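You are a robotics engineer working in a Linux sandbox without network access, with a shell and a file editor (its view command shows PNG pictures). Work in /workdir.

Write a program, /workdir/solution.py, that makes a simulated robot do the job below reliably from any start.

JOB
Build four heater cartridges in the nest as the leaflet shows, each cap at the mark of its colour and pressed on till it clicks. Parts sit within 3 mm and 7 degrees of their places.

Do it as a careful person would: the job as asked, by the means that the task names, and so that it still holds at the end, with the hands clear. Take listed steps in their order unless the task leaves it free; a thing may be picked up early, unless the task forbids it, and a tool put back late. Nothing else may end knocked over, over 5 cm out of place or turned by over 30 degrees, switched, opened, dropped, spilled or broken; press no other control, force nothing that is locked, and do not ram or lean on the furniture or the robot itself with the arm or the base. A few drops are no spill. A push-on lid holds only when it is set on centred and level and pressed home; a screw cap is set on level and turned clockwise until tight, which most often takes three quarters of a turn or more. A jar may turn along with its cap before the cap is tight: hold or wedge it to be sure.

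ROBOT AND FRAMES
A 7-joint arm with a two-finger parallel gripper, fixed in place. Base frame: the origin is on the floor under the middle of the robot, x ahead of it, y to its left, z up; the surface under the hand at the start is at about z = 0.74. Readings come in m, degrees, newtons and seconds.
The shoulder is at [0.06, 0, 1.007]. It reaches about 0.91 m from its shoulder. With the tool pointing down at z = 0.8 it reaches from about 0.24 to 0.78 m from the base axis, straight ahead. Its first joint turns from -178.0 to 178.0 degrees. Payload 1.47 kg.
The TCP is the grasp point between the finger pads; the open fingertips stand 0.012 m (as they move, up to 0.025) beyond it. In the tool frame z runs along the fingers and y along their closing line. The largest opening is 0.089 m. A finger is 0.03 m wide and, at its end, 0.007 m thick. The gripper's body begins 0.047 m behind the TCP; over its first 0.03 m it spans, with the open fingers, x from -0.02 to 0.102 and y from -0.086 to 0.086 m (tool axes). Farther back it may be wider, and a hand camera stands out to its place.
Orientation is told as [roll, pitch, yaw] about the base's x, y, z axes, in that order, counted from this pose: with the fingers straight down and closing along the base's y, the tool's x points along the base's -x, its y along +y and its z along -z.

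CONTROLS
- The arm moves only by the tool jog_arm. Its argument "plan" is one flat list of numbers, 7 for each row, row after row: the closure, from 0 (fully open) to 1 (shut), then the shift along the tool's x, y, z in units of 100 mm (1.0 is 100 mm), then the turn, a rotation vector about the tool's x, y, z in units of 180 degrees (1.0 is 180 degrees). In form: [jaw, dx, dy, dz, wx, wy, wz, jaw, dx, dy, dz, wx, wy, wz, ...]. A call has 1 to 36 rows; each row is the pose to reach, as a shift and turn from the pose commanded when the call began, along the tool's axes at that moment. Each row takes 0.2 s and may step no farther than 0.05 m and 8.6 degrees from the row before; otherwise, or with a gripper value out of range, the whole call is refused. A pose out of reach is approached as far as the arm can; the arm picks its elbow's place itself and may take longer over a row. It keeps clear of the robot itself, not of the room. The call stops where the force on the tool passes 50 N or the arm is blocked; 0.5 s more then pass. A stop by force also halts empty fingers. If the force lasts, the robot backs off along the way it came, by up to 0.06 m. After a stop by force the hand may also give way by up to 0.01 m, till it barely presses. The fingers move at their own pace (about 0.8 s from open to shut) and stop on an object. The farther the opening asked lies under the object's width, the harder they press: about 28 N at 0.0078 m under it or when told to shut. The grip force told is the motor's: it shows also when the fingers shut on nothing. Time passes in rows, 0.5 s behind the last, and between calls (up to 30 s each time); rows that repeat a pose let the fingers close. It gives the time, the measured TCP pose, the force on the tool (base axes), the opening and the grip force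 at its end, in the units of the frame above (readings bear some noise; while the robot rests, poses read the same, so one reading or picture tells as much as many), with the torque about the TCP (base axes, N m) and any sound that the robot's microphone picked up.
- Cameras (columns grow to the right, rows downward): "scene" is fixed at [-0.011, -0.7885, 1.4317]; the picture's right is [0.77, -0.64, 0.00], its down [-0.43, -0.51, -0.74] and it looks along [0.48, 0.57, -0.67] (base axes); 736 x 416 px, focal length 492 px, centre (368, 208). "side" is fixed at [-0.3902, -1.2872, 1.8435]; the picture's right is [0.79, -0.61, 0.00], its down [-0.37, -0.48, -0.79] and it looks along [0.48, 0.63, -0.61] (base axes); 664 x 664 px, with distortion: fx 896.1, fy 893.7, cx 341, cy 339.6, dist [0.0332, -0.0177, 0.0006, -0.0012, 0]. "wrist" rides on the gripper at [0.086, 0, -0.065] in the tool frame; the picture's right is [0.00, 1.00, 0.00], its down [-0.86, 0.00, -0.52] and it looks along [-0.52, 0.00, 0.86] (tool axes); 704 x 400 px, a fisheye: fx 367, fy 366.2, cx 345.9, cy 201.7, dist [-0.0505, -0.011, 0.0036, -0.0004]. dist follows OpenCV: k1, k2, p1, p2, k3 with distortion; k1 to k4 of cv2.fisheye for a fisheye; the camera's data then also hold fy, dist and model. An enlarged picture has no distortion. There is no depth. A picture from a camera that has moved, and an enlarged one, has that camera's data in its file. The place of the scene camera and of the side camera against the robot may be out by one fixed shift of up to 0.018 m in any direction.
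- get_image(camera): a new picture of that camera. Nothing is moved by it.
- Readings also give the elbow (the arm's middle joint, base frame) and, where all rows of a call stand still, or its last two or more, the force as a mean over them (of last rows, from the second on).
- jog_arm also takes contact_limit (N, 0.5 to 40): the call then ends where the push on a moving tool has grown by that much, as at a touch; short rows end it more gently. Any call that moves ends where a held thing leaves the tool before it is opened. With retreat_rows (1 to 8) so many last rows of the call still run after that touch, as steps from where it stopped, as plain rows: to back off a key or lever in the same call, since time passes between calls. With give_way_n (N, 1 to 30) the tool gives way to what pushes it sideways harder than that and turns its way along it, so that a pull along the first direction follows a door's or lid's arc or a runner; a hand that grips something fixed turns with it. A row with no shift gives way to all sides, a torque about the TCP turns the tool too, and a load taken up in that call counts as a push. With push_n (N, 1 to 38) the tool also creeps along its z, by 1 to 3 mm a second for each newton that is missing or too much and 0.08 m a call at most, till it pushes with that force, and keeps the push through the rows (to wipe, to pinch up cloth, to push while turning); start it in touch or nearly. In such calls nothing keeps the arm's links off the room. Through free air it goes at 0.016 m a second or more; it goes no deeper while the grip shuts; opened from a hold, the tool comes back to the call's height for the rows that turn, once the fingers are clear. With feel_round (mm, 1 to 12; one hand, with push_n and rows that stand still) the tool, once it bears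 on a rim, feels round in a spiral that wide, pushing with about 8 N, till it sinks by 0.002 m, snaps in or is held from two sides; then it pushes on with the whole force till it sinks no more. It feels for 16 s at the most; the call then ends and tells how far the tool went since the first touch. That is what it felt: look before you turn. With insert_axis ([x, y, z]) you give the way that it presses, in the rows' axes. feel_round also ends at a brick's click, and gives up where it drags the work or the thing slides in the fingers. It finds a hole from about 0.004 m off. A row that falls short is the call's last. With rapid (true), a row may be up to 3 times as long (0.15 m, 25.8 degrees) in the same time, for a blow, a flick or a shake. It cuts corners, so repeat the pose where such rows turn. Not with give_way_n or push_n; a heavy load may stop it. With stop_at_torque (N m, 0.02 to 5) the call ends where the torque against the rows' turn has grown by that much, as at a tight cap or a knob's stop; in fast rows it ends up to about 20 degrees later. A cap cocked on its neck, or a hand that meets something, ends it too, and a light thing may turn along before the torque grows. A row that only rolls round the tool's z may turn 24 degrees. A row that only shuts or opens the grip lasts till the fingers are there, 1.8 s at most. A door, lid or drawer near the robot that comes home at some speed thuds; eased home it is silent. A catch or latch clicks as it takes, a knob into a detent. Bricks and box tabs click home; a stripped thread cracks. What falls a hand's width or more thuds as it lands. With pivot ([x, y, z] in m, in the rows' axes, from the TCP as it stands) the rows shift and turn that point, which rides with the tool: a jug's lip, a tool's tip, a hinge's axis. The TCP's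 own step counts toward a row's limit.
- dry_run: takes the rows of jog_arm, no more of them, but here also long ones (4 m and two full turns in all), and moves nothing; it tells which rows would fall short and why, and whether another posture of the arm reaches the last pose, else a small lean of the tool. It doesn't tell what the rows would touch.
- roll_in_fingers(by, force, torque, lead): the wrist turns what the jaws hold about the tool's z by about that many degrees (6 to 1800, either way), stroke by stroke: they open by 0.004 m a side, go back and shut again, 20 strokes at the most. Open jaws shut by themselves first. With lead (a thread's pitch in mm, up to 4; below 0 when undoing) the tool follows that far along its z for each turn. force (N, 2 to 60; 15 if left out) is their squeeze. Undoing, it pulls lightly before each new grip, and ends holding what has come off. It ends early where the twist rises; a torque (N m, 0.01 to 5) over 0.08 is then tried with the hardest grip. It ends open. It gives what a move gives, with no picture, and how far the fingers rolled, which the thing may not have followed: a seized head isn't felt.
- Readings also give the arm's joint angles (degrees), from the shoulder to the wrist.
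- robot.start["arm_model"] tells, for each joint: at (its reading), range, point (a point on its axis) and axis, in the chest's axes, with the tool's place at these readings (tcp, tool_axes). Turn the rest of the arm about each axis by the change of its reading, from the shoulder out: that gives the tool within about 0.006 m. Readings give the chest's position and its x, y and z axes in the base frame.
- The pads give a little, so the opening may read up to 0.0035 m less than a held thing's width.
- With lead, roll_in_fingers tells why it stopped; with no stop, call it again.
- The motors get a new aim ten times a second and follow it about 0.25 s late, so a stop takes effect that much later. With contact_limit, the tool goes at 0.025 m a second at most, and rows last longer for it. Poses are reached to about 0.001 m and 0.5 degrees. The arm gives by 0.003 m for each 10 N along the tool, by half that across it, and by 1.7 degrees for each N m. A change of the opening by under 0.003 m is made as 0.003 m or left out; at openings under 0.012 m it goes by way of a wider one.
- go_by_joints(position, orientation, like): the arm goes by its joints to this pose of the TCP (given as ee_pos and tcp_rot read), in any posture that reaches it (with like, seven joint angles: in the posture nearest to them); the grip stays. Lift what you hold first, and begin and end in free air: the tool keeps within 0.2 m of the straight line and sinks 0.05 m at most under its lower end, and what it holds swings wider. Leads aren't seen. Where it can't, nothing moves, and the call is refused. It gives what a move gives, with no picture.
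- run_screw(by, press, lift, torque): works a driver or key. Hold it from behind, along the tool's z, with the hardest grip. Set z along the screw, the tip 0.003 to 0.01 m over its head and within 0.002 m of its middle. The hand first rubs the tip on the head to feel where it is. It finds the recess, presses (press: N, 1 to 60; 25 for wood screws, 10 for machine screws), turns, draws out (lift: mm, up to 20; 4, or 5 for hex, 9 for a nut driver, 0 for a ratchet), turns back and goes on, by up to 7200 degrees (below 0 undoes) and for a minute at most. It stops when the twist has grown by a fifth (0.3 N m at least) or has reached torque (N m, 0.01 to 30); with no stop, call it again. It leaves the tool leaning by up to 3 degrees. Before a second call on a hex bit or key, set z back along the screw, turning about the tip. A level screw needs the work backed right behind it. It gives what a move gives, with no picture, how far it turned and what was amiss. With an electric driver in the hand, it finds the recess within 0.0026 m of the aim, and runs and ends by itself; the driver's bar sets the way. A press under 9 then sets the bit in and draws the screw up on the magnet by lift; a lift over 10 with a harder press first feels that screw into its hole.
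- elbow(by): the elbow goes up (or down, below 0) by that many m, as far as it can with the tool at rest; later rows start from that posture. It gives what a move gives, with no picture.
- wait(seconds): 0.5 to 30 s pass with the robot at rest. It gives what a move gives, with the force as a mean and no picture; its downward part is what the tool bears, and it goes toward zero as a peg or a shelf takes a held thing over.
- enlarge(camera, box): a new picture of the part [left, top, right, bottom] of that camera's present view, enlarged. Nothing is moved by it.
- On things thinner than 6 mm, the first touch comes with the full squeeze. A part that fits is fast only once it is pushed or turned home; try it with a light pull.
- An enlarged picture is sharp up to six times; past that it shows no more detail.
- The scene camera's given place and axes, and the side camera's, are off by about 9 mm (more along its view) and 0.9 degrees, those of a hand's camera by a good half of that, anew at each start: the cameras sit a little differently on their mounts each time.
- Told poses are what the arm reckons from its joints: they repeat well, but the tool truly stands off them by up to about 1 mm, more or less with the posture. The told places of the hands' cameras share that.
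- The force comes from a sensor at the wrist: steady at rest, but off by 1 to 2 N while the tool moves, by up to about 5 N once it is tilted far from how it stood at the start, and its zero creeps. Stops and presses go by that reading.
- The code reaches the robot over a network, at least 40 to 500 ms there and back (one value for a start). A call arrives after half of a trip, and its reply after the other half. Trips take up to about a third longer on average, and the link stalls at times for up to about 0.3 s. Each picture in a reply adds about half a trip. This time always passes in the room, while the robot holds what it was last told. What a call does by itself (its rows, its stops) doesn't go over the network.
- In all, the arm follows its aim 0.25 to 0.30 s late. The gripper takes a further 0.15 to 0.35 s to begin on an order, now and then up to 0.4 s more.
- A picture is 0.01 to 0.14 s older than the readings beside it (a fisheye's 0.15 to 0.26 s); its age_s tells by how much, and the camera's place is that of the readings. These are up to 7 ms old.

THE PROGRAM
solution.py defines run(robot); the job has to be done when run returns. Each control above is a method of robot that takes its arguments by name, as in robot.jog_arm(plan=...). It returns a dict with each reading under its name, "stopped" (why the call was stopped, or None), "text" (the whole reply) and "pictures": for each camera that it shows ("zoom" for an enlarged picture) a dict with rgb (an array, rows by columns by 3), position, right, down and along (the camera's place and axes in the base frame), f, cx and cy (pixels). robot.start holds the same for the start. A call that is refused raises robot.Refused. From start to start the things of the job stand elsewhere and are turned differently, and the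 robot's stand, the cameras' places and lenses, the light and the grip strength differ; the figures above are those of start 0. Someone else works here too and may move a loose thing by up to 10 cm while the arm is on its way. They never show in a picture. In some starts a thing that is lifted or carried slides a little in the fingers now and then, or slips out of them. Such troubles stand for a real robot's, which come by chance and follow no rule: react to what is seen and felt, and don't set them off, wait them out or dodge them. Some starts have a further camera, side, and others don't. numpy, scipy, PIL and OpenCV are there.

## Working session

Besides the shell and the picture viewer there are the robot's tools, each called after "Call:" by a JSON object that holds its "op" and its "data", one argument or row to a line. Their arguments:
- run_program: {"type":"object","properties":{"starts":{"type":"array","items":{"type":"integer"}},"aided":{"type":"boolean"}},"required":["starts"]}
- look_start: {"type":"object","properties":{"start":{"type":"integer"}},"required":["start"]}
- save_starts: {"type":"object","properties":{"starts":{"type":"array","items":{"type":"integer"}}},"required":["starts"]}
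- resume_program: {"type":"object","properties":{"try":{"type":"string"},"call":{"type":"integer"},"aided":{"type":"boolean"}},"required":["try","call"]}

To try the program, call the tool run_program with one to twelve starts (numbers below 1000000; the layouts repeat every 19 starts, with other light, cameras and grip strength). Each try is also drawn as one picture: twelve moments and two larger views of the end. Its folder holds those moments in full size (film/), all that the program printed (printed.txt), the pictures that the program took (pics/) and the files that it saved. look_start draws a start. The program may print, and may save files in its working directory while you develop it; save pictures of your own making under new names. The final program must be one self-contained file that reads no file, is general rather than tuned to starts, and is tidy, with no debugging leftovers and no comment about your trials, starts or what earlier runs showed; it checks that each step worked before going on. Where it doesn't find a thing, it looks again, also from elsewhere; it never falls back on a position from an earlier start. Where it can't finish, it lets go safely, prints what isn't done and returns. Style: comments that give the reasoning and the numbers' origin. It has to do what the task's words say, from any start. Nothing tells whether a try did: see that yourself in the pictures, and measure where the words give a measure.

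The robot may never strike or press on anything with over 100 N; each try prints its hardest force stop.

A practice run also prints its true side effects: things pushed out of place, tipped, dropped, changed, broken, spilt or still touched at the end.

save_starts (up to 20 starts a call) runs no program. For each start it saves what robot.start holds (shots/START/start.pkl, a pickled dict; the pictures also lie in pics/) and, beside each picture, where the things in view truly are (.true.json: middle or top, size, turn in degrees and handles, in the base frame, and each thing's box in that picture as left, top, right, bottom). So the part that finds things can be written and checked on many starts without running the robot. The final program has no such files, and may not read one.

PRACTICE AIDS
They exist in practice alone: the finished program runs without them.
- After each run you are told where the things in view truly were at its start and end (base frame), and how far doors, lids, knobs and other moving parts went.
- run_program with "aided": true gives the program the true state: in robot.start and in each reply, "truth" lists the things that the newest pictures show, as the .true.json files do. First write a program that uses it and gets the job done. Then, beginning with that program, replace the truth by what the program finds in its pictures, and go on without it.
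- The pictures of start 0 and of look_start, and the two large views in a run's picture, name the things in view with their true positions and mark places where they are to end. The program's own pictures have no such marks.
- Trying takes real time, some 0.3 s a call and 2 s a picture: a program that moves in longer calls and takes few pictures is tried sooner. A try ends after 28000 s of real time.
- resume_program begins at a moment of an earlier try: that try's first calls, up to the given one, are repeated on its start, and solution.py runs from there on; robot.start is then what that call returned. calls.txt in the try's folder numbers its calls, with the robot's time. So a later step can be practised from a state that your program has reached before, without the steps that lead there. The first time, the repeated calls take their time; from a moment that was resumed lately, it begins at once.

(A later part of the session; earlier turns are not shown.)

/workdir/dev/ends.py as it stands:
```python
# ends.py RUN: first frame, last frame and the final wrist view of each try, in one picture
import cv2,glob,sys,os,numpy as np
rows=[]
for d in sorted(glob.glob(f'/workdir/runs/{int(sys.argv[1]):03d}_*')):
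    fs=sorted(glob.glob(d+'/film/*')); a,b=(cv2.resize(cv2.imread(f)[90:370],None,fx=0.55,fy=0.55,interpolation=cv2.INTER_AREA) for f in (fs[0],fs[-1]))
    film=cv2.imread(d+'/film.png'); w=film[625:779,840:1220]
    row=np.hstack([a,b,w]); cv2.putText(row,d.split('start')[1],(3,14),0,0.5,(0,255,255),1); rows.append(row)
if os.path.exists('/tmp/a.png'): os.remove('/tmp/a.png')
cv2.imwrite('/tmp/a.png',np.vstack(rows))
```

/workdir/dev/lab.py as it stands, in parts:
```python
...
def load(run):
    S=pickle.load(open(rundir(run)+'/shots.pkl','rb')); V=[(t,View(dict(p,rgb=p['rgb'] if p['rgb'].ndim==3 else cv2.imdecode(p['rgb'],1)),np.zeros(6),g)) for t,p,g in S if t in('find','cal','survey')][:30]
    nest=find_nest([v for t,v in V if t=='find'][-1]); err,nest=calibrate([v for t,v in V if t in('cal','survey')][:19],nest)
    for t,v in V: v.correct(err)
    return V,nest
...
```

Call:
{"op": "run_program", "data": {
  "starts": [10006,10007,10008,10009,10010,10011]
}}

```text
start 10006: the program ran to its end; ended at 1024 s after 696 calls; force stops 0; side effects: none; picture: runs/047_start10006/film.png
truly, at the start (base frame, m): large shell middle [0.228, 0.552, 0.775], turned -42.0 degrees; large wick middle [0.177, 0.495, 0.766], turned -42.0 degrees; large unit middle [0.415, 0.194, 0.75], turned 87.0 degrees; brass contact middle [0.612, -0.036, 0.75], turned -40.0 degrees; large shell middle [0.27, 0.518, 0.775], turned -42.0 degrees; large wick middle [0.214, 0.456, 0.766], turned -42.0 degrees; large unit middle [0.637, 0.197, 0.75], turned 38.0 degrees; brass contact middle [0.649, -0.076, 0.75], turned -40.0 degrees; large shell middle [0.306, 0.477, 0.775], turned -42.0 degrees; large wick middle [0.253, 0.419, 0.766], turned -42.0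 degrees; large unit middle [0.438, 0.089, 0.75], turned -57.0 degrees; brass contact middle [0.694, -0.107, 0.75], turned -40.0 degrees; large shell middle [0.35, 0.446, 0.775], turned -42.0 degrees; large wick middle [0.298, 0.387, 0.766], turned -42.0 degrees; large unit middle [0.568, 0.336, 0.75], turned -159.0 degrees; brass contact middle [0.736, -0.141, 0.75], turned -40.0 degrees
truly, at the end (base frame, m): large shell middle [0.45, 0.319, 0.777], turned -71.0 degrees; large wick middle [0.573, 0.195, 0.77], turned -102.0 degrees; large unit middle [0.45, 0.319, 0.792], turned 19.0 degrees; brass contact middle [0.573, 0.196, 0.817], turned -19.0 degrees; large shell middle [0.532, 0.237, 0.777], turned -81.0 degrees; large wick middle [0.45, 0.319, 0.77], turned -64.0 degrees; large unit middle [0.573, 0.196, 0.792], turned 110.0 degrees; brass contact middle [0.532, 0.237, 0.817], turned 0.0 degrees; large shell middle [0.491, 0.278, 0.777], turned -71.0 degrees; large wick middle [0.532, 0.237, 0.77], turned -75.0 degrees; large unit middle [0.491, 0.278, 0.792], turned 139.0 degrees; brass contact middle [0.45, 0.319, 0.817], turned -38.0 degrees; large shell middle [0.573, 0.196, 0.777], turned -81.0 degrees; large wick middle [0.491, 0.277, 0.77], turned -80.0 degrees; large unit middle [0.532, 0.237, 0.792], turned 99.0 degrees; brass contact middle [0.491, 0.277, 0.817], turned -4.0 degrees
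red contact: the contact is not in the fingers; looking again
All four cartridges are built.

start 10007: the program ran to its end; ended at 1083 s after 694 calls; force stops 0; side effects: none; picture: runs/047_start10007/film.png
truly, at the start (base frame, m): large shell middle [0.433, 0.169, 0.775], turned -84.0 degrees; large wick middle [0.357, 0.161, 0.766], turned -84.0 degrees; large unit middle [0.586, -0.038, 0.75], turned -104.0 degrees; brass contact middle [0.321, -0.379, 0.75], turned -87.0 degrees; large shell middle [0.442, 0.116, 0.775], turned -84.0 degrees; large wick middle [0.358, 0.107, 0.766], turned -84.0 degrees; large unit middle [0.495, -0.449, 0.75], turned 31.0 degrees; brass contact middle [0.316, -0.434, 0.75], turned -87.0 degrees; large shell middle [0.44, 0.061, 0.775], turned -84.0 degrees; large wick middle [0.362, 0.053, 0.766], turned -84.0 degrees; large unit middle [0.551, -0.284, 0.75], turned -46.0 degrees; brass contact middle [0.324, -0.487, 0.75], turned -87.0 degrees; large shell middle [0.452, 0.008, 0.775], turned -84.0 degrees; large wick middle [0.375, 0.0, 0.766], turned -84.0 degrees; large unit middle [0.655, -0.506, 0.75], turned 85.0 degrees; brass contact middle [0.328, -0.541, 0.75], turned -87.0 degrees
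truly, at the end (base frame, m): large shell middle [0.493, -0.151, 0.777], turned -123.0 degrees; large wick middle [0.493, -0.268, 0.77], turned -142.0 degrees; large unit middle [0.493, -0.209, 0.792], turned 80.0 degrees; brass contact middle [0.494, -0.151, 0.817], turned -47.0 degrees; large shell middle [0.493, -0.267, 0.777], turned -134.0 degrees; large wick middle [0.493, -0.209, 0.77], turned -132.0 degrees; large unit middle [0.493, -0.267, 0.792], turned 152.0 degrees; brass contact middle [0.493, -0.267, 0.817], turned -59.0 degrees; large shell middle [0.493, -0.209, 0.777], turned -123.0 degrees; large wick middle [0.493, -0.093, 0.77], turned -106.0 degrees; large unit middle [0.494, -0.151, 0.792], turned 53.0 degrees; brass contact middle [0.493, -0.208, 0.817], turned -57.0 degrees; large shell middle [0.493, -0.093, 0.777], turned -93.0 degrees; large wick middle [0.494, -0.151, 0.77], turned -99.0 degrees; large unit middle [0.493, -0.093, 0.792], turned 144.0 degrees; brass contact middle [0.493, -0.093, 0.817], turned -37.0 degrees
All four cartridges are built.

start 10008: the program ran to its end; ended at 940 s after 684 calls; force stops 0; side effects: none; picture: runs/047_start10008/film.png
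truly, at the start (base frame, m): large shell middle [0.176, 0.576, 0.775], turned -51.0 degrees; large wick middle [0.116, 0.527, 0.766], turned -51.0 degrees; large unit middle [0.366, 0.171, 0.75], turned -1.0 degrees; brass contact middle [0.491, 0.072, 0.75], turned -49.0 degrees; large shell middle [0.212, 0.535, 0.775], turned -51.0 degrees; large wick middle [0.147, 0.483, 0.766], turned -51.0 degrees; large unit middle [0.412, 0.051, 0.755], turned -50.0 degrees; brass contact middle [0.522, 0.027, 0.75], turned -49.0 degrees; large shell middle [0.241, 0.489, 0.775], turned -51.0 degrees; large wick middle [0.18, 0.44, 0.766], turned -51.0 degrees; large unit middle [0.772, 0.166, 0.75], turned 140.0 degrees; brass contact middle [0.561, -0.01, 0.75], turned -49.0 degrees; large shell middle [0.28, 0.451, 0.775], turned -51.0 degrees; large wick middle [0.219, 0.402, 0.766], turned -51.0 degrees; large unit middle [0.745, 0.286, 0.75], turned -157.0 degrees; brass contact middle [0.597, -0.05, 0.75], turned -49.0 degrees
truly, at the end (base frame, m): large shell middle [0.42, 0.348, 0.777], turned -91.0 degrees; large wick middle [0.378, 0.389, 0.77], turned -89.0 degrees; large unit middle [0.461, 0.307, 0.792], turned -88.0 degrees; brass contact middle [0.378, 0.389, 0.817], turned -9.0 degrees; large shell middle [0.379, 0.39, 0.777], turned -73.0 degrees; large wick middle [0.461, 0.307, 0.77], turned -100.0 degrees; large unit middle [0.378, 0.389, 0.792], turned 152.0 degrees; brass contact middle [0.502, 0.266, 0.817], turned -18.0 degrees; large shell middle [0.461, 0.307, 0.777], turned -84.0 degrees; large wick middle [0.42, 0.348, 0.77], turned -82.0 degrees; large unit middle [0.502, 0.266, 0.792], turned -47.0 degrees; brass contact middle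 [0.461, 0.307, 0.817], turned -8.0 degrees; large shell middle [0.502, 0.266, 0.777], turned -78.0 degrees; large wick middle [0.502, 0.266, 0.77], turned -91.0 degrees; large unit middle [0.42, 0.348, 0.792], turned -177.0 degrees; brass contact middle [0.421, 0.348, 0.817], turned 3.0 degrees
All four cartridges are built.

start 10009: the program ran to its end; ended at 1038 s after 693 calls; force stops 0; side effects: none; picture: runs/047_start10009/film.png
truly, at the start (base frame, m): large shell middle [0.284, 0.539, 0.775], turned -66.0 degrees; large wick middle [0.214, 0.509, 0.766], turned -66.0 degrees; large unit middle [0.418, 0.078, 0.75], turned 79.0 degrees; brass contact middle [0.578, 0.014, 0.75], turned -39.0 degrees; large shell middle [0.309, 0.491, 0.775], turned -66.0 degrees; large wick middle [0.232, 0.458, 0.766], turned -66.0 degrees; large unit middle [0.653, 0.253, 0.75], turned -104.0 degrees; brass contact middle [0.615, -0.026, 0.75], turned -39.0 degrees; large shell middle [0.324, 0.439, 0.775], turned -66.0 degrees; large wick middle [0.252, 0.407, 0.766], turned -66.0 degrees; large unit middle [0.522, 0.12, 0.75], turned 170.0 degrees; brass contact middle [0.66, -0.056, 0.75], turned -39.0 degrees; large shell middle [0.351, 0.392, 0.775], turned -66.0 degrees; large wick middle [0.279, 0.36, 0.766], turned -66.0 degrees; large unit middle [0.883, -0.059, 0.75], turned 57.0 degrees; brass contact middle [0.702, -0.09, 0.75], turned -39.0 degrees
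truly, at the end (base frame, m): large shell middle [0.45, 0.319, 0.777], turned -98.0 degrees; large wick middle [0.45, 0.319, 0.77], turned -96.0 degrees; large unit middle [0.491, 0.278, 0.792], turned 104.0 degrees; brass contact middle [0.45, 0.319, 0.817], turned 5.0 degrees; large shell middle [0.491, 0.278, 0.777], turned -96.0 degrees; large wick middle [0.573, 0.196, 0.77], turned -113.0 degrees; large unit middle [0.573, 0.196, 0.792], turned -153.0 degrees; brass contact middle [0.491, 0.278, 0.817], turned -9.0 degrees; large shell middle [0.532, 0.237, 0.777], turned -96.0 degrees; large wick middle [0.532, 0.236, 0.77], turned -103.0 degrees; large unit middle [0.45, 0.319, 0.792], turned 27.0 degrees; brass contact middle [0.573, 0.196, 0.817], turned -10.0 degrees; large shell middle [0.573, 0.195, 0.777], turned -86.0 degrees; large wick middle [0.491, 0.277, 0.77], turned -101.0 degrees; large unit middle [0.532, 0.237, 0.792], turned 129.0 degrees; brass contact middle [0.532, 0.237, 0.817], turned 0.0 degrees
red contact: the contact is no longer where it was seen; looking again
All four cartridges are built.

start 10010: the program ran to its end; ended at 941 s after 615 calls; force stops 0; side effects: none; picture: runs/047_start10010/film.png
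truly, at the start (base frame, m): large shell middle [0.205, 0.595, 0.775], turned -16.0 degrees; large wick middle [0.184, 0.521, 0.766], turned -16.0 degrees; large unit middle [0.555, 0.365, 0.75], turned -158.0 degrees; brass contact middle [0.595, 0.063, 0.75], turned -41.0 degrees; large shell middle [0.258, 0.583, 0.775], turned -16.0 degrees; large wick middle [0.235, 0.503, 0.766], turned -16.0 degrees; large unit middle [0.51, 0.165, 0.75], turned 122.0 degrees; brass contact middle [0.631, 0.023, 0.75], turned -41.0 degrees; large shell middle [0.308, 0.562, 0.775], turned -16.0 degrees; large wick middle [0.287, 0.486, 0.766], turned -16.0 degrees; large unit middle [0.824, 0.273, 0.75], turned -86.0 degrees; brass contact middle [0.675, -0.009, 0.75], turned -41.0 degrees; large shell middle [0.362, 0.553, 0.775], turned -16.0 degrees; large wick middle [0.34, 0.478, 0.766], turned -16.0 degrees; large unit middle [0.67, 0.298, 0.75], turned -159.0 degrees; brass contact middle [0.717, -0.043, 0.75], turned -41.0 degrees
truly, at the end (base frame, m): large shell middle [0.45, 0.389, 0.777], turned -60.0 degrees; large wick middle [0.491, 0.348, 0.77], turned -60.0 degrees; large unit middle [0.532, 0.307, 0.792], turned 0.0 degrees; brass contact middle [0.491, 0.348, 0.817], turned -11.0 degrees; large shell middle [0.491, 0.348, 0.777], turned -45.0 degrees; large wick middle [0.449, 0.39, 0.77], turned -37.0 degrees; large unit middle [0.45, 0.389, 0.792], turned 27.0 degrees; brass contact middle [0.573, 0.266, 0.817], turned -10.0 degrees; large shell middle [0.532, 0.307, 0.777], turned -48.0 degrees; large wick middle [0.531, 0.307, 0.77], turned -50.0 degrees; large unit middle [0.491, 0.348, 0.792], turned 12.0 degrees; brass contact middle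 [0.449, 0.389, 0.817], turned 0.0 degrees; large shell middle [0.573, 0.266, 0.777], turned -45.0 degrees; large wick middle [0.573, 0.266, 0.77], turned -39.0 degrees; large unit middle [0.573, 0.266, 0.792], turned -148.0 degrees; brass contact middle [0.531, 0.307, 0.817], turned -7.0 degrees
All four cartridges are built.

start 10011: the program ran to its end; ended at 889 s after 685 calls; force stops 0; side effects: none; picture: runs/047_start10011/film.png
truly, at the start (base frame, m): large shell middle [0.216, 0.509, 0.775], turned -43.0 degrees; large wick middle [0.164, 0.453, 0.766], turned -43.0 degrees; large unit middle [0.408, 0.168, 0.75], turned 78.0 degrees; brass contact middle [0.611, 0.007, 0.75], turned -59.0 degrees; large shell middle [0.257, 0.474, 0.775], turned -43.0 degrees; large wick middle [0.2, 0.413, 0.766], turned -43.0 degrees; large unit middle [0.499, 0.149, 0.75], turned -178.0 degrees; brass contact middle [0.633, -0.043, 0.75], turned -59.0 degrees; large shell middle [0.292, 0.431, 0.775], turned -43.0 degrees; large wick middle [0.238, 0.374, 0.766], turned -43.0 degrees; large unit middle [0.597, 0.277, 0.75], turned 27.0 degrees; brass contact middle [0.665, -0.087, 0.75], turned -59.0 degrees; large shell middle [0.335, 0.399, 0.775], turned -43.0 degrees; large wick middle [0.281, 0.342, 0.766], turned -43.0 degrees; large unit middle [0.806, 0.218, 0.75], turned 178.0 degrees; brass contact middle [0.693, -0.133, 0.75], turned -59.0 degrees
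truly, at the end (base frame, m): large shell middle [0.45, 0.319, 0.777], turned -74.0 degrees; large wick middle [0.491, 0.278, 0.77], turned -95.0 degrees; large unit middle [0.491, 0.277, 0.792], turned 31.0 degrees; brass contact middle [0.532, 0.237, 0.817], turned -30.0 degrees; large shell middle [0.491, 0.278, 0.777], turned -83.0 degrees; large wick middle [0.45, 0.319, 0.77], turned -68.0 degrees; large unit middle [0.573, 0.195, 0.792], turned -153.0 degrees; brass contact middle [0.574, 0.195, 0.817], turned -40.0 degrees; large shell middle [0.532, 0.236, 0.777], turned -73.0 degrees; large wick middle [0.573, 0.195, 0.77], turned -84.0 degrees; large unit middle [0.45, 0.319, 0.792], turned 33.0 degrees; brass contact middle [0.449, 0.319, 0.817], turned -9.0 degrees; large shell middle [0.573, 0.195, 0.777], turned -83.0 degrees; large wick middle [0.532, 0.236, 0.77], turned -76.0 degrees; large unit middle [0.532, 0.236, 0.792], turned 145.0 degrees; brass contact middle [0.49, 0.278, 0.817], turned -20.0 degrees
All four cartridges are built.
```

```bash
cd /workdir; python3 dev/ends.py 47 && cp /tmp/a.png /tmp/ends47.png
```

```text
(no output)
```

Call:
{"op": "run_program", "data": {
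  "starts": [10012,10013,10014,10015,10016,10018]
}}

```text
start 10012: the program ran to its end; ended at 848 s after 659 calls; force stops 0; side effects: none; picture: runs/048_start10012/film.png
truly, at the start (base frame, m): large shell middle [0.244, 0.673, 0.775], turned -54.0 degrees; large wick middle [0.183, 0.628, 0.766], turned -54.0 degrees; large unit middle [0.476, 0.22, 0.75], turned -174.0 degrees; brass contact middle [0.565, 0.113, 0.75], turned -45.0 degrees; large shell middle [0.279, 0.631, 0.775], turned -54.0 degrees; large wick middle [0.211, 0.582, 0.766], turned -54.0 degrees; large unit middle [0.715, 0.188, 0.75], turned 71.0 degrees; brass contact middle [0.598, 0.07, 0.75], turned -45.0 degrees; large shell middle [0.305, 0.584, 0.775], turned -54.0 degrees; large wick middle [0.242, 0.537, 0.766], turned -54.0 degrees; large unit middle [0.706, 0.376, 0.75], turned -101.0 degrees; brass contact middle [0.64, 0.035, 0.75], turned -45.0 degrees; large shell middle [0.342, 0.544, 0.775], turned -54.0 degrees; large wick middle [0.279, 0.498, 0.766], turned -54.0 degrees; large unit middle [0.85, 0.239, 0.75], turned -143.0 degrees; brass contact middle [0.679, -0.002, 0.75], turned -45.0 degrees
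truly, at the end (base frame, m): large shell middle [0.45, 0.46, 0.777], turned -85.0 degrees; large wick middle [0.531, 0.378, 0.77], turned -95.0 degrees; large unit middle [0.532, 0.378, 0.792], turned 129.0 degrees; brass contact middle [0.573, 0.337, 0.817], turned -25.0 degrees; large shell middle [0.573, 0.337, 0.777], turned -94.0 degrees; large wick middle [0.45, 0.46, 0.77], turned -86.0 degrees; large unit middle [0.45, 0.46, 0.792], turned 12.0 degrees; brass contact middle [0.532, 0.378, 0.817], turned -14.0 degrees; large shell middle [0.532, 0.378, 0.777], turned -83.0 degrees; large wick middle [0.49, 0.419, 0.77], turned -86.0 degrees; large unit middle [0.573, 0.337, 0.792], turned 20.0 degrees; brass contact middle [0.49, 0.419, 0.817], turned -4.0 degrees; large shell middle [0.491, 0.419, 0.777], turned -73.0 degrees; large wick middle [0.573, 0.337, 0.77], turned -99.0 degrees; large unit middle [0.491, 0.419, 0.792], turned 170.0 degrees; brass contact middle [0.45, 0.46, 0.817], turned 7.0 degrees
All four cartridges are built.

start 10013: the program ran to its end; ended at 856 s after 659 calls; force stops 0; side effects: none; picture: runs/048_start10013/film.png
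truly, at the start (base frame, m): large shell middle [0.473, 0.223, 0.775], turned -97.0 degrees; large wick middle [0.397, 0.232, 0.766], turned -97.0 degrees; large unit middle [0.435, -0.156, 0.75], turned -172.0 degrees; brass contact middle [0.359, -0.436, 0.75], turned -90.0 degrees; large shell middle [0.47, 0.169, 0.775], turned -97.0 degrees; large wick middle [0.387, 0.179, 0.766], turned -97.0 degrees; large unit middle [0.375, -0.304, 0.75], turned -101.0 degrees; brass contact middle [0.351, -0.49, 0.75], turned -90.0 degrees; large shell middle [0.456, 0.116, 0.775], turned -97.0 degrees; large wick middle [0.378, 0.126, 0.766], turned -97.0 degrees; large unit middle [0.408, -0.235, 0.75], turned 43.0 degrees; brass contact middle [0.355, -0.544, 0.75], turned -90.0 degrees; large shell middle [0.455, 0.062, 0.775], turned -97.0 degrees; large wick middle [0.378, 0.072, 0.766], turned -97.0 degrees; large unit middle [0.561, -0.306, 0.75], turned 179.0 degrees; brass contact middle [0.356, -0.598, 0.75], turned -90.0 degrees
truly, at the end (base frame, m): large shell middle [0.493, -0.209, 0.777], turned -156.0 degrees; large wick middle [0.493, -0.152, 0.77], turned -155.0 degrees; large unit middle [0.494, -0.267, 0.792], turned 26.0 degrees; brass contact middle [0.493, -0.209, 0.817], turned -61.0 degrees; large shell middle [0.493, -0.267, 0.777], turned -156.0 degrees; large wick middle [0.493, -0.21, 0.77], turned -157.0 degrees; large unit middle [0.493, -0.093, 0.792], turned -111.0 degrees; brass contact middle [0.493, -0.267, 0.817], turned -61.0 degrees; large shell middle [0.493, -0.093, 0.777], turned -128.0 degrees; large wick middle [0.494, -0.093, 0.77], turned -131.0 degrees; large unit middle [0.493, -0.209, 0.792], turned -135.0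 degrees; brass contact middle [0.493, -0.152, 0.817], turned -51.0 degrees; large shell middle [0.493, -0.151, 0.777], turned -127.0 degrees; large wick middle [0.494, -0.267, 0.77], turned -129.0 degrees; large unit middle [0.493, -0.152, 0.792], turned 30.0 degrees; brass contact middle [0.493, -0.093, 0.817], turned -41.0 degrees
All four cartridges are built.

start 10014: the program ran to its end; ended at 854 s after 669 calls; force stops 0; side effects: none; picture: runs/048_start10014/film.png
truly, at the start (base frame, m): large shell middle [0.219, 0.612, 0.775], turned -58.0 degrees; large wick middle [0.154, 0.572, 0.766], turned -58.0 degrees; large unit middle [0.451, 0.423, 0.75], turned -60.0 degrees; brass contact middle [0.505, 0.045, 0.75], turned -31.0 degrees; large shell middle [0.25, 0.568, 0.775], turned -58.0 degrees; large wick middle [0.179, 0.524, 0.766], turned -58.0 degrees; large unit middle [0.65, 0.317, 0.75], turned -144.0 degrees; brass contact middle [0.547, 0.011, 0.75], turned -31.0 degrees; large shell middle [0.272, 0.518, 0.775], turned -58.0 degrees; large wick middle [0.205, 0.477, 0.766], turned -58.0 degrees; large unit middle [0.571, 0.383, 0.75], turned 139.0 degrees; brass contact middle [0.596, -0.012, 0.75], turned -31.0 degrees; large shell middle [0.306, 0.475, 0.775], turned -58.0 degrees; large wick middle [0.239, 0.434, 0.766], turned -58.0 degrees; large unit middle [0.577, 0.257, 0.75], turned 58.0 degrees; brass contact middle [0.643, -0.039, 0.75], turned -31.0 degrees
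truly, at the end (base frame, m): large shell middle [0.42, 0.348, 0.777], turned -96.0 degrees; large wick middle [0.42, 0.348, 0.77], turned -90.0 degrees; large unit middle [0.379, 0.389, 0.792], turned -28.0 degrees; brass contact middle [0.379, 0.389, 0.817], turned 13.0 degrees; large shell middle [0.502, 0.266, 0.777], turned -98.0 degrees; large wick middle [0.379, 0.389, 0.77], turned -78.0 degrees; large unit middle [0.462, 0.307, 0.792], turned 161.0 degrees; brass contact middle [0.502, 0.266, 0.817], turned -1.0 degrees; large shell middle [0.379, 0.389, 0.777], turned -76.0 degrees; large wick middle [0.462, 0.307, 0.77], turned -101.0 degrees; large unit middle [0.502, 0.266, 0.792], turned 100.0 degrees; brass contact middle [0.42, 0.348, 0.817], turned 7.0 degrees; large shell middle [0.461, 0.307, 0.777], turned -87.0 degrees; large wick middle [0.502, 0.266, 0.77], turned -106.0 degrees; large unit middle [0.42, 0.348, 0.792], turned 101.0 degrees; brass contact middle [0.461, 0.307, 0.817], turned 8.0 degrees
All four cartridges are built.

start 10015: the program ran to its end; ended at 996 s after 685 calls; force stops 0; side effects: none; picture: runs/048_start10015/film.png
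truly, at the start (base frame, m): large shell middle [0.517, 0.352, 0.775], turned -62.0 degrees; large wick middle [0.45, 0.315, 0.766], turned -62.0 degrees; large unit middle [0.316, -0.1, 0.75], turned 9.0 degrees; brass contact middle [0.37, -0.336, 0.75], turned -101.0 degrees; large shell middle [0.545, 0.306, 0.775], turned -62.0 degrees; large wick middle [0.472, 0.266, 0.766], turned -62.0 degrees; large unit middle [0.596, -0.097, 0.75], turned -145.0 degrees; brass contact middle [0.352, -0.388, 0.75], turned -101.0 degrees; large shell middle [0.565, 0.255, 0.775], turned -62.0 degrees; large wick middle [0.496, 0.217, 0.766], turned -62.0 degrees; large unit middle [0.599, -0.196, 0.75], turned 60.0 degrees; brass contact middle [0.346, -0.441, 0.75], turned -101.0 degrees; large shell middle [0.596, 0.21, 0.775], turned -62.0 degrees; large wick middle [0.527, 0.173, 0.766], turned -62.0 degrees; large unit middle [0.661, -0.462, 0.75], turned -159.0 degrees; brass contact middle [0.336, -0.495, 0.75], turned -101.0 degrees
truly, at the end (base frame, m): large shell middle [0.493, 0.007, 0.777], turned -101.0 degrees; large wick middle [0.493, 0.006, 0.77], turned -106.0 degrees; large unit middle [0.493, 0.007, 0.792], turned 61.0 degrees; brass contact middle [0.493, -0.051, 0.817], turned -61.0 degrees; large shell middle [0.493, -0.051, 0.777], turned -112.0 degrees; large wick middle [0.493, -0.051, 0.77], turned -102.0 degrees; large unit middle [0.493, -0.051, 0.792], turned -30.0 degrees; brass contact middle [0.493, -0.168, 0.817], turned -65.0 degrees; large shell middle [0.493, -0.109, 0.777], turned -103.0 degrees; large wick middle [0.493, -0.167, 0.77], turned -113.0 degrees; large unit middle [0.493, -0.109, 0.792], turned 104.0 degrees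; brass contact middle [0.493, -0.109, 0.817], turned -50.0 degrees; large shell middle [0.493, -0.167, 0.777], turned -99.0 degrees; large wick middle [0.494, -0.109, 0.77], turned -81.0 degrees; large unit middle [0.493, -0.167, 0.792], turned -108.0 degrees; brass contact middle [0.493, 0.006, 0.817], turned -41.0 degrees
All four cartridges are built.

start 10016: the program ran to its end; ended at 880 s after 645 calls; force stops 0; side effects: none; picture: runs/048_start10016/film.png
truly, at the start (base frame, m): large shell middle [0.443, 0.326, 0.775], turned -93.0 degrees; large wick middle [0.367, 0.33, 0.766], turned -93.0 degrees; large unit middle [0.691, -0.358, 0.75], turned 158.0 degrees; brass contact middle [0.276, -0.244, 0.75], turned -92.0 degrees; large shell middle [0.443, 0.272, 0.775], turned -93.0 degrees; large wick middle [0.36, 0.276, 0.766], turned -93.0 degrees; large unit middle [0.447, -0.544, 0.75], turned -132.0 degrees; brass contact middle [0.267, -0.298, 0.75], turned -92.0 degrees; large shell middle [0.434, 0.218, 0.775], turned -93.0 degrees; large wick middle [0.355, 0.222, 0.766], turned -93.0 degrees; large unit middle [0.292, 0.006, 0.75], turned -52.0 degrees; brass contact middle [0.27, -0.352, 0.75], turned -92.0 degrees; large shell middle [0.437, 0.164, 0.775], turned -93.0 degrees; large wick middle [0.359, 0.168, 0.766], turned -93.0 degrees; large unit middle [0.606, -0.325, 0.75], turned 54.0 degrees; brass contact middle [0.269, -0.406, 0.75], turned -92.0 degrees
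truly, at the end (base frame, m): large shell middle [0.443, -0.001, 0.777], turned -133.0 degrees; large wick middle [0.444, 0.057, 0.77], turned -128.0 degrees; large unit middle [0.444, 0.057, 0.792], turned 11.0 degrees; brass contact middle [0.443, 0.057, 0.817], turned -33.0 degrees; large shell middle [0.443, 0.057, 0.777], turned -124.0 degrees; large wick middle [0.443, 0.0, 0.77], turned -137.0 degrees; large unit middle [0.443, -0.059, 0.792], turned -101.0 degrees; brass contact middle [0.443, -0.059, 0.817], turned -43.0 degrees; large shell middle [0.443, -0.117, 0.777], turned -150.0 degrees; large wick middle [0.443, -0.117, 0.77], turned -162.0 degrees; large unit middle [0.443, -0.001, 0.792], turned 21.0 degrees; brass contact middle [0.443, -0.001, 0.817], turned -33.0 degrees; large shell middle [0.443, -0.059, 0.777], turned -123.0 degrees; large wick middle [0.443, -0.059, 0.77], turned -135.0 degrees; large unit middle [0.444, -0.117, 0.792], turned -174.0 degrees; brass contact middle [0.443, -0.117, 0.817], turned -52.0 degrees
All four cartridges are built.

start 10018: the program ran to its end; ended at 1069 s after 698 calls; force stops 0; side effects: none; picture: runs/048_start10018/film.png
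truly, at the start (base frame, m): large shell middle [0.454, 0.34, 0.775], turned -76.0 degrees; large wick middle [0.38, 0.322, 0.766], turned -76.0 degrees; large unit middle [0.591, -0.09, 0.75], turned 87.0 degrees; brass contact middle [0.353, -0.276, 0.75], turned -97.0 degrees; large shell middle [0.47, 0.289, 0.775], turned -76.0 degrees; large wick middle [0.388, 0.269, 0.766], turned -76.0 degrees; large unit middle [0.683, -0.423, 0.75], turned 116.0 degrees; brass contact middle [0.339, -0.329, 0.75], turned -97.0 degrees; large shell middle [0.475, 0.234, 0.775], turned -76.0 degrees; large wick middle [0.399, 0.216, 0.766], turned -76.0 degrees; large unit middle [0.559, -0.164, 0.75], turned -32.0 degrees; brass contact middle [0.337, -0.383, 0.75], turned -97.0 degrees; large shell middle [0.494, 0.183, 0.775], turned -76.0 degrees; large wick middle [0.418, 0.165, 0.766], turned -76.0 degrees; large unit middle [0.375, -0.568, 0.75], turned -53.0 degrees; brass contact middle [0.331, -0.437, 0.75], turned -97.0 degrees
truly, at the end (base frame, m): large shell middle [0.493, 0.007, 0.777], turned -124.0 degrees; large wick middle [0.493, 0.007, 0.77], turned -131.0 degrees; large unit middle [0.493, -0.167, 0.792], turned 28.0 degrees; brass contact middle [0.493, 0.007, 0.817], turned -57.0 degrees; large shell middle [0.493, -0.109, 0.777], turned -125.0 degrees; large wick middle [0.493, -0.109, 0.77], turned -121.0 degrees; large unit middle [0.493, 0.007, 0.792], turned 78.0 degrees; brass contact middle [0.493, -0.109, 0.817], turned -56.0 degrees; large shell middle [0.493, -0.051, 0.777], turned -115.0 degrees; large wick middle [0.493, -0.052, 0.77], turned -119.0 degrees; large unit middle [0.493, -0.109, 0.792], turned 100.0 degrees; brass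 contact middle [0.493, -0.168, 0.817], turned -67.0 degrees; large shell middle [0.493, -0.167, 0.777], turned -118.0 degrees; large wick middle [0.493, -0.168, 0.77], turned -121.0 degrees; large unit middle [0.493, -0.052, 0.792], turned 109.0 degrees; brass contact middle [0.493, -0.051, 0.817], turned -47.0 degrees
All four cartridges are built.
```

```bash
cd /workdir; python3 dev/ends.py 48 && cp /tmp/a.png /tmp/ends48.png; md5sum solution.py dev/final_046.py runs/04[678]_*/solution.py | awk '{print $1}' | sort | uniq -c; ls runs | tail -8; cat runs/04[678]_*/printed.txt | sort | uniq -c; ls -la /tmp/ends4[678].png
```

```text
     20 6f7f1500d2e520a5b5ae86eb80a8b6b9
047_start10010
047_start10011
048_start10012
048_start10013
048_start10014
048_start10015
048_start10016
048_start10018
     18 All four cartridges are built.
      1 red contact: the contact is no longer where it was seen; looking again
      1 red contact: the contact is not in the fingers; looking again
      1 yellow contact: the contact is not in the fingers; looking again
-rw-r--r-- 1 agent agent 1384697 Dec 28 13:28 /tmp/ends46.png
-rw-r--r-- 1 agent agent 1411324 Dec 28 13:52 /tmp/ends47.png
-rw-r--r-- 1 agent agent 1376126 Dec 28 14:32 /tmp/ends48.png
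```

View /tmp/ends46.png

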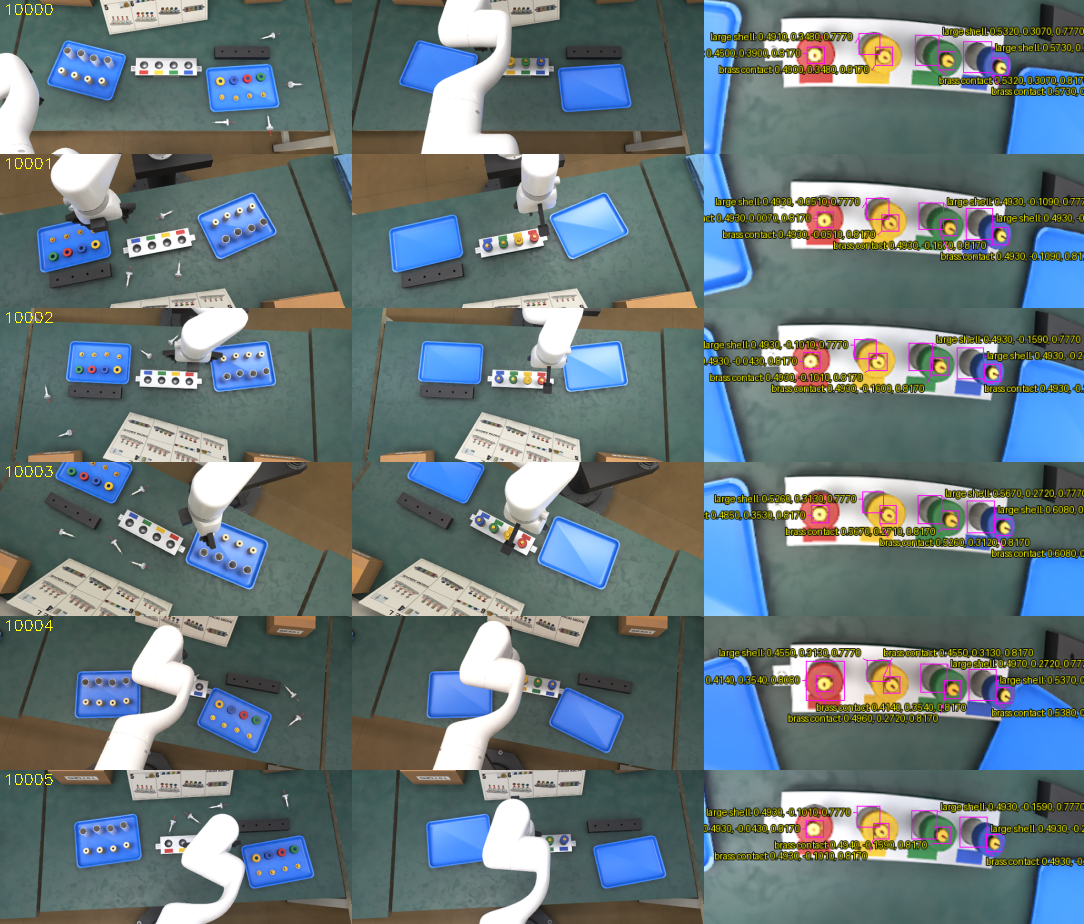

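View /tmp/ends47.png

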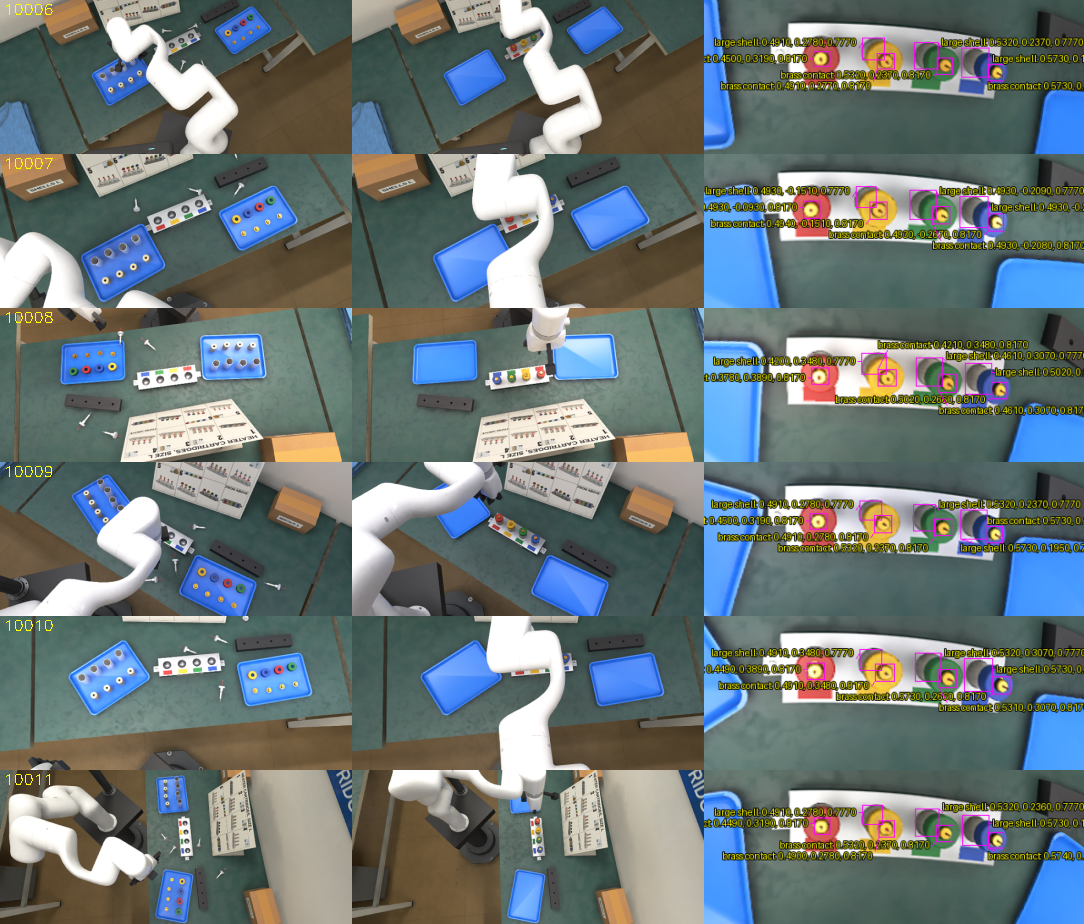

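View /tmp/ends48.png

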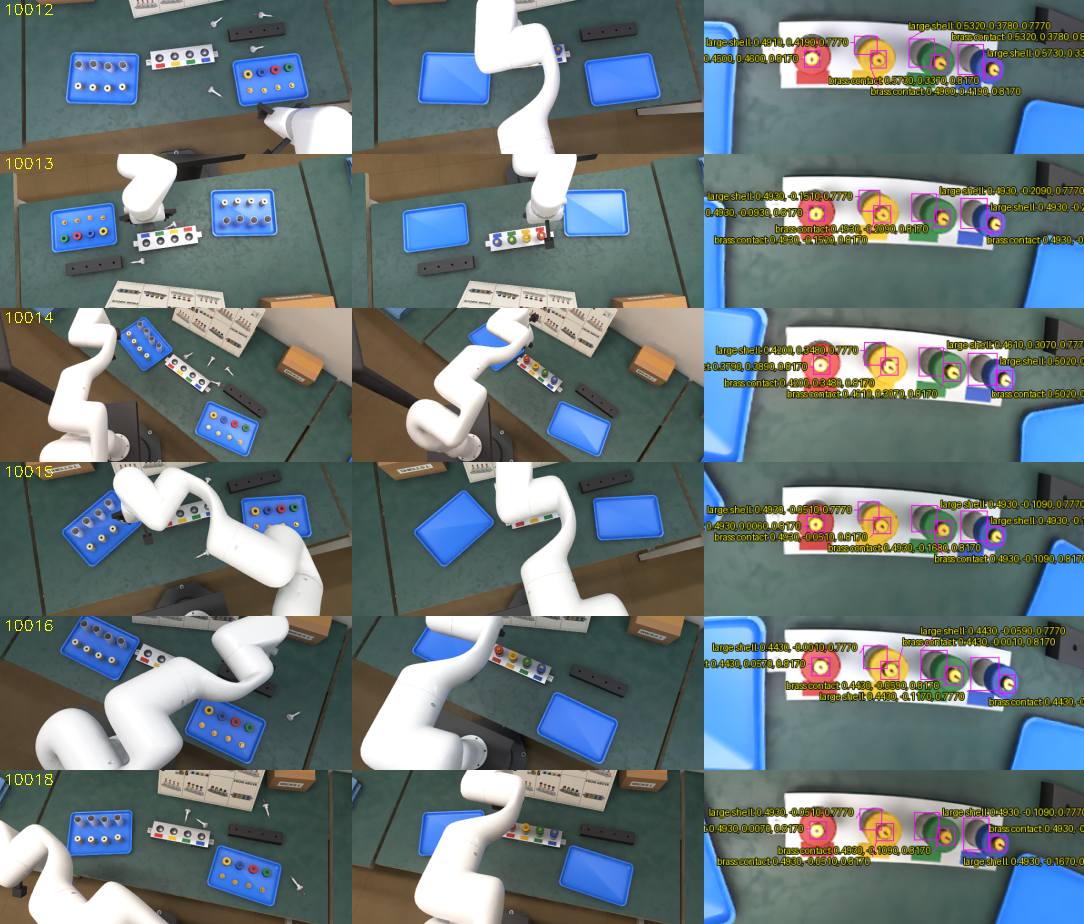

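Call:
{"op": "run_program", "data": {
  "starts": [10017]
}}

```text
start 10017: the program ran to its end; ended at 1686 s after 1219 calls; force stops 0; side effects: none; picture: runs/049_start10017/film.png
truly, at the start (base frame, m): large shell middle [0.196, 0.724, 0.775], turned -27.0 degrees; large wick middle [0.162, 0.656, 0.766], turned -27.0 degrees; large unit middle [0.834, 0.306, 0.75], turned 97.0 degrees; brass contact middle [0.532, 0.165, 0.75], turned -50.0 degrees; large shell middle [0.246, 0.703, 0.775], turned -27.0 degrees; large wick middle [0.208, 0.628, 0.766], turned -27.0 degrees; large unit middle [0.852, 0.254, 0.75], turned 55.0 degrees; brass contact middle [0.56, 0.118, 0.75], turned -50.0 degrees; large shell middle [0.291, 0.673, 0.775], turned -27.0 degrees; large wick middle [0.256, 0.602, 0.766], turned -27.0 degrees; large unit middle [0.653, 0.373, 0.75], turned 82.0 degrees; brass contact middle [0.599, 0.08, 0.75], turned -50.0 degrees; large shell middle [0.342, 0.654, 0.775], turned -27.0 degrees; large wick middle [0.307, 0.584, 0.766], turned -27.0 degrees; large unit middle [0.571, 0.473, 0.75], turned 19.0 degrees; brass contact middle [0.634, 0.039, 0.75], turned -50.0 degrees
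truly, at the end (base frame, m): large shell middle [0.414, 0.495, 0.777], turned -55.0 degrees; large wick middle [0.414, 0.495, 0.77], turned -54.0 degrees; large unit middle [0.455, 0.455, 0.792], turned 125.0 degrees; brass contact middle [0.496, 0.413, 0.817], turned -39.0 degrees; large shell middle [0.455, 0.454, 0.777], turned -56.0 degrees; large wick middle [0.497, 0.413, 0.77], turned -63.0 degrees; large unit middle [0.414, 0.495, 0.792], turned 54.0 degrees; brass contact middle [0.455, 0.455, 0.817], turned -18.0 degrees; large shell middle [0.496, 0.414, 0.777], turned -56.0 degrees; large wick middle [0.455, 0.454, 0.77], turned -58.0 degrees; large unit middle [0.537, 0.373, 0.792], turned 119.0 degrees; brass contact middle [0.414, 0.495, 0.817], turned -11.0 degrees; large shell middle [0.537, 0.372, 0.777], turned -60.0 degrees; large wick middle [0.538, 0.373, 0.77], turned -62.0 degrees; large unit middle [0.496, 0.413, 0.792], turned 75.0 degrees; brass contact middle [0.538, 0.373, 0.817], turned -11.0 degrees
green unit: the unit is not in the fingers; looking again
yellow unit: the unit has swivelled too far in the fingers; looking again
red unit: the unit has swivelled too far in the fingers; looking again
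blue contact: the contact is no longer where it was seen; looking again
blue contact: the fingers met something short of the contact; looking again
blue contact: the fingers met something short of the contact; looking again
green contact: the fingers met something short of the contact; looking again
green contact: the fingers met something short of the contact; looking again
All four cartridges are built.
```

```bash
cd /workdir && python3 - <<'E'
import cv2,numpy as np,os,glob,json
d='runs/046_start10004/pics/'
bore=np.array([0.4555,0.313,0.81]); ims=[]
for f in sorted(glob.glob(d+'*_zoom.json')):
    j=json.load(open(f)); p=np.array(j['position'])
    if abs(p[2]-0.955)<0.004 and np.linalg.norm((p-bore)[:2])<0.062:
        im=cv2.resize(cv2.imread(f[:-4]+'png'),(220,220),interpolation=cv2.INTER_AREA); cv2.putText(im,os.path.basename(f)[:3],(3,14),0,0.5,(0,255,255),1); ims.append(im)
print(len(ims))
if os.path.exists('/tmp/b.png'): os.remove('/tmp/b.png')
cv2.imwrite('/tmp/b.png',np.hstack(ims[:6]))
E
md5sum solution.py; sed -n 1,30p solution.py; grep -n -E "truth|open\(|import " solution.py
```

```text
5
6f7f1500d2e520a5b5ae86eb80a8b6b9  solution.py
"""Builds four heater cartridges in the nest, in the leaflet's order: shells,
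wicks, heater units, brass contacts, caps.

All seeing is done with the wrist camera. It is first calibrated on the nest's
colour marks; after that every part is found by fitting its known outline to
the edges in a picture: where it lies, again in the fingers, and once more in
its place. Lengths are in m and angles in degrees unless a name says otherwise.
"""
import itertools
from dataclasses import dataclass, replace
from functools import cached_property, lru_cache

import cv2
import numpy as np
from scipy import ndimage
from scipy.optimize import least_squares
from scipy.spatial.transform import Rotation

MM = 0.001
X, Y, UP = np.eye(3)

# ---------------------------------------------------------------------------
# The things of the job. Sizes were measured in calibrated, enlarged pictures.
# ---------------------------------------------------------------------------
BENCH = 0.74                   # as the task tells it; the calibration measures it anew
NEST_HEIGHT = 30 * MM          # the nest's top over the bench
MARK_RISE = 0.6 * MM           # the colour marks are stuck on top of that
MARK_SIDES = np.array([15, 33]) * MM
MARK_AREA = MARK_SIDES.prod()
PITCH = 58 * MM                # from bore to bore
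9:import itertools
10:from dataclasses import dataclass, replace
11:from functools import cached_property, lru_cache
13:import cv2
14:import numpy as np
15:from scipy import ndimage
16:from scipy.optimize import least_squares
17:from scipy.spatial.transform import Rotation
963:def looks_open(view, pose):
1624:        if shape is SHELL and pose.axis[2] > 0.7 and not looks_open(views[0], pose):
1670:        if shape is SHELL and part.upright and not looks_open(view, pose):
1887:            if pose.fit > least_fit and in_line and (shape is not SHELL or looks_open(view, pose)):
```

```bash
cd /workdir && md5sum solution.py dev/final_046.py && ls runs | tail -25 && ls runs/049_start10017 && cat runs/049_start10017/printed.txt | tail -60
```

```text
6f7f1500d2e520a5b5ae86eb80a8b6b9  solution.py
6f7f1500d2e520a5b5ae86eb80a8b6b9  dev/final_046.py
045_start0
045_start13
045_start16
045_start4
045_start5
045_start8
046_start10000
046_start10001
046_start10002
046_start10003
046_start10004
046_start10005
047_start10006
047_start10007
047_start10008
047_start10009
047_start10010
047_start10011
048_start10012
048_start10013
048_start10014
048_start10015
048_start10016
048_start10018
049_start10017
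calls.txt
film
film.png
pics
printed.txt
solution.py
green unit: the unit is not in the fingers; looking again
yellow unit: the unit has swivelled too far in the fingers; looking again
red unit: the unit has swivelled too far in the fingers; looking again
blue contact: the contact is no longer where it was seen; looking again
blue contact: the fingers met something short of the contact; looking again
blue contact: the fingers met something short of the contact; looking again
green contact: the fingers met something short of the contact; looking again
green contact: the fingers met something short of the contact; looking again
All four cartridges are built.
```

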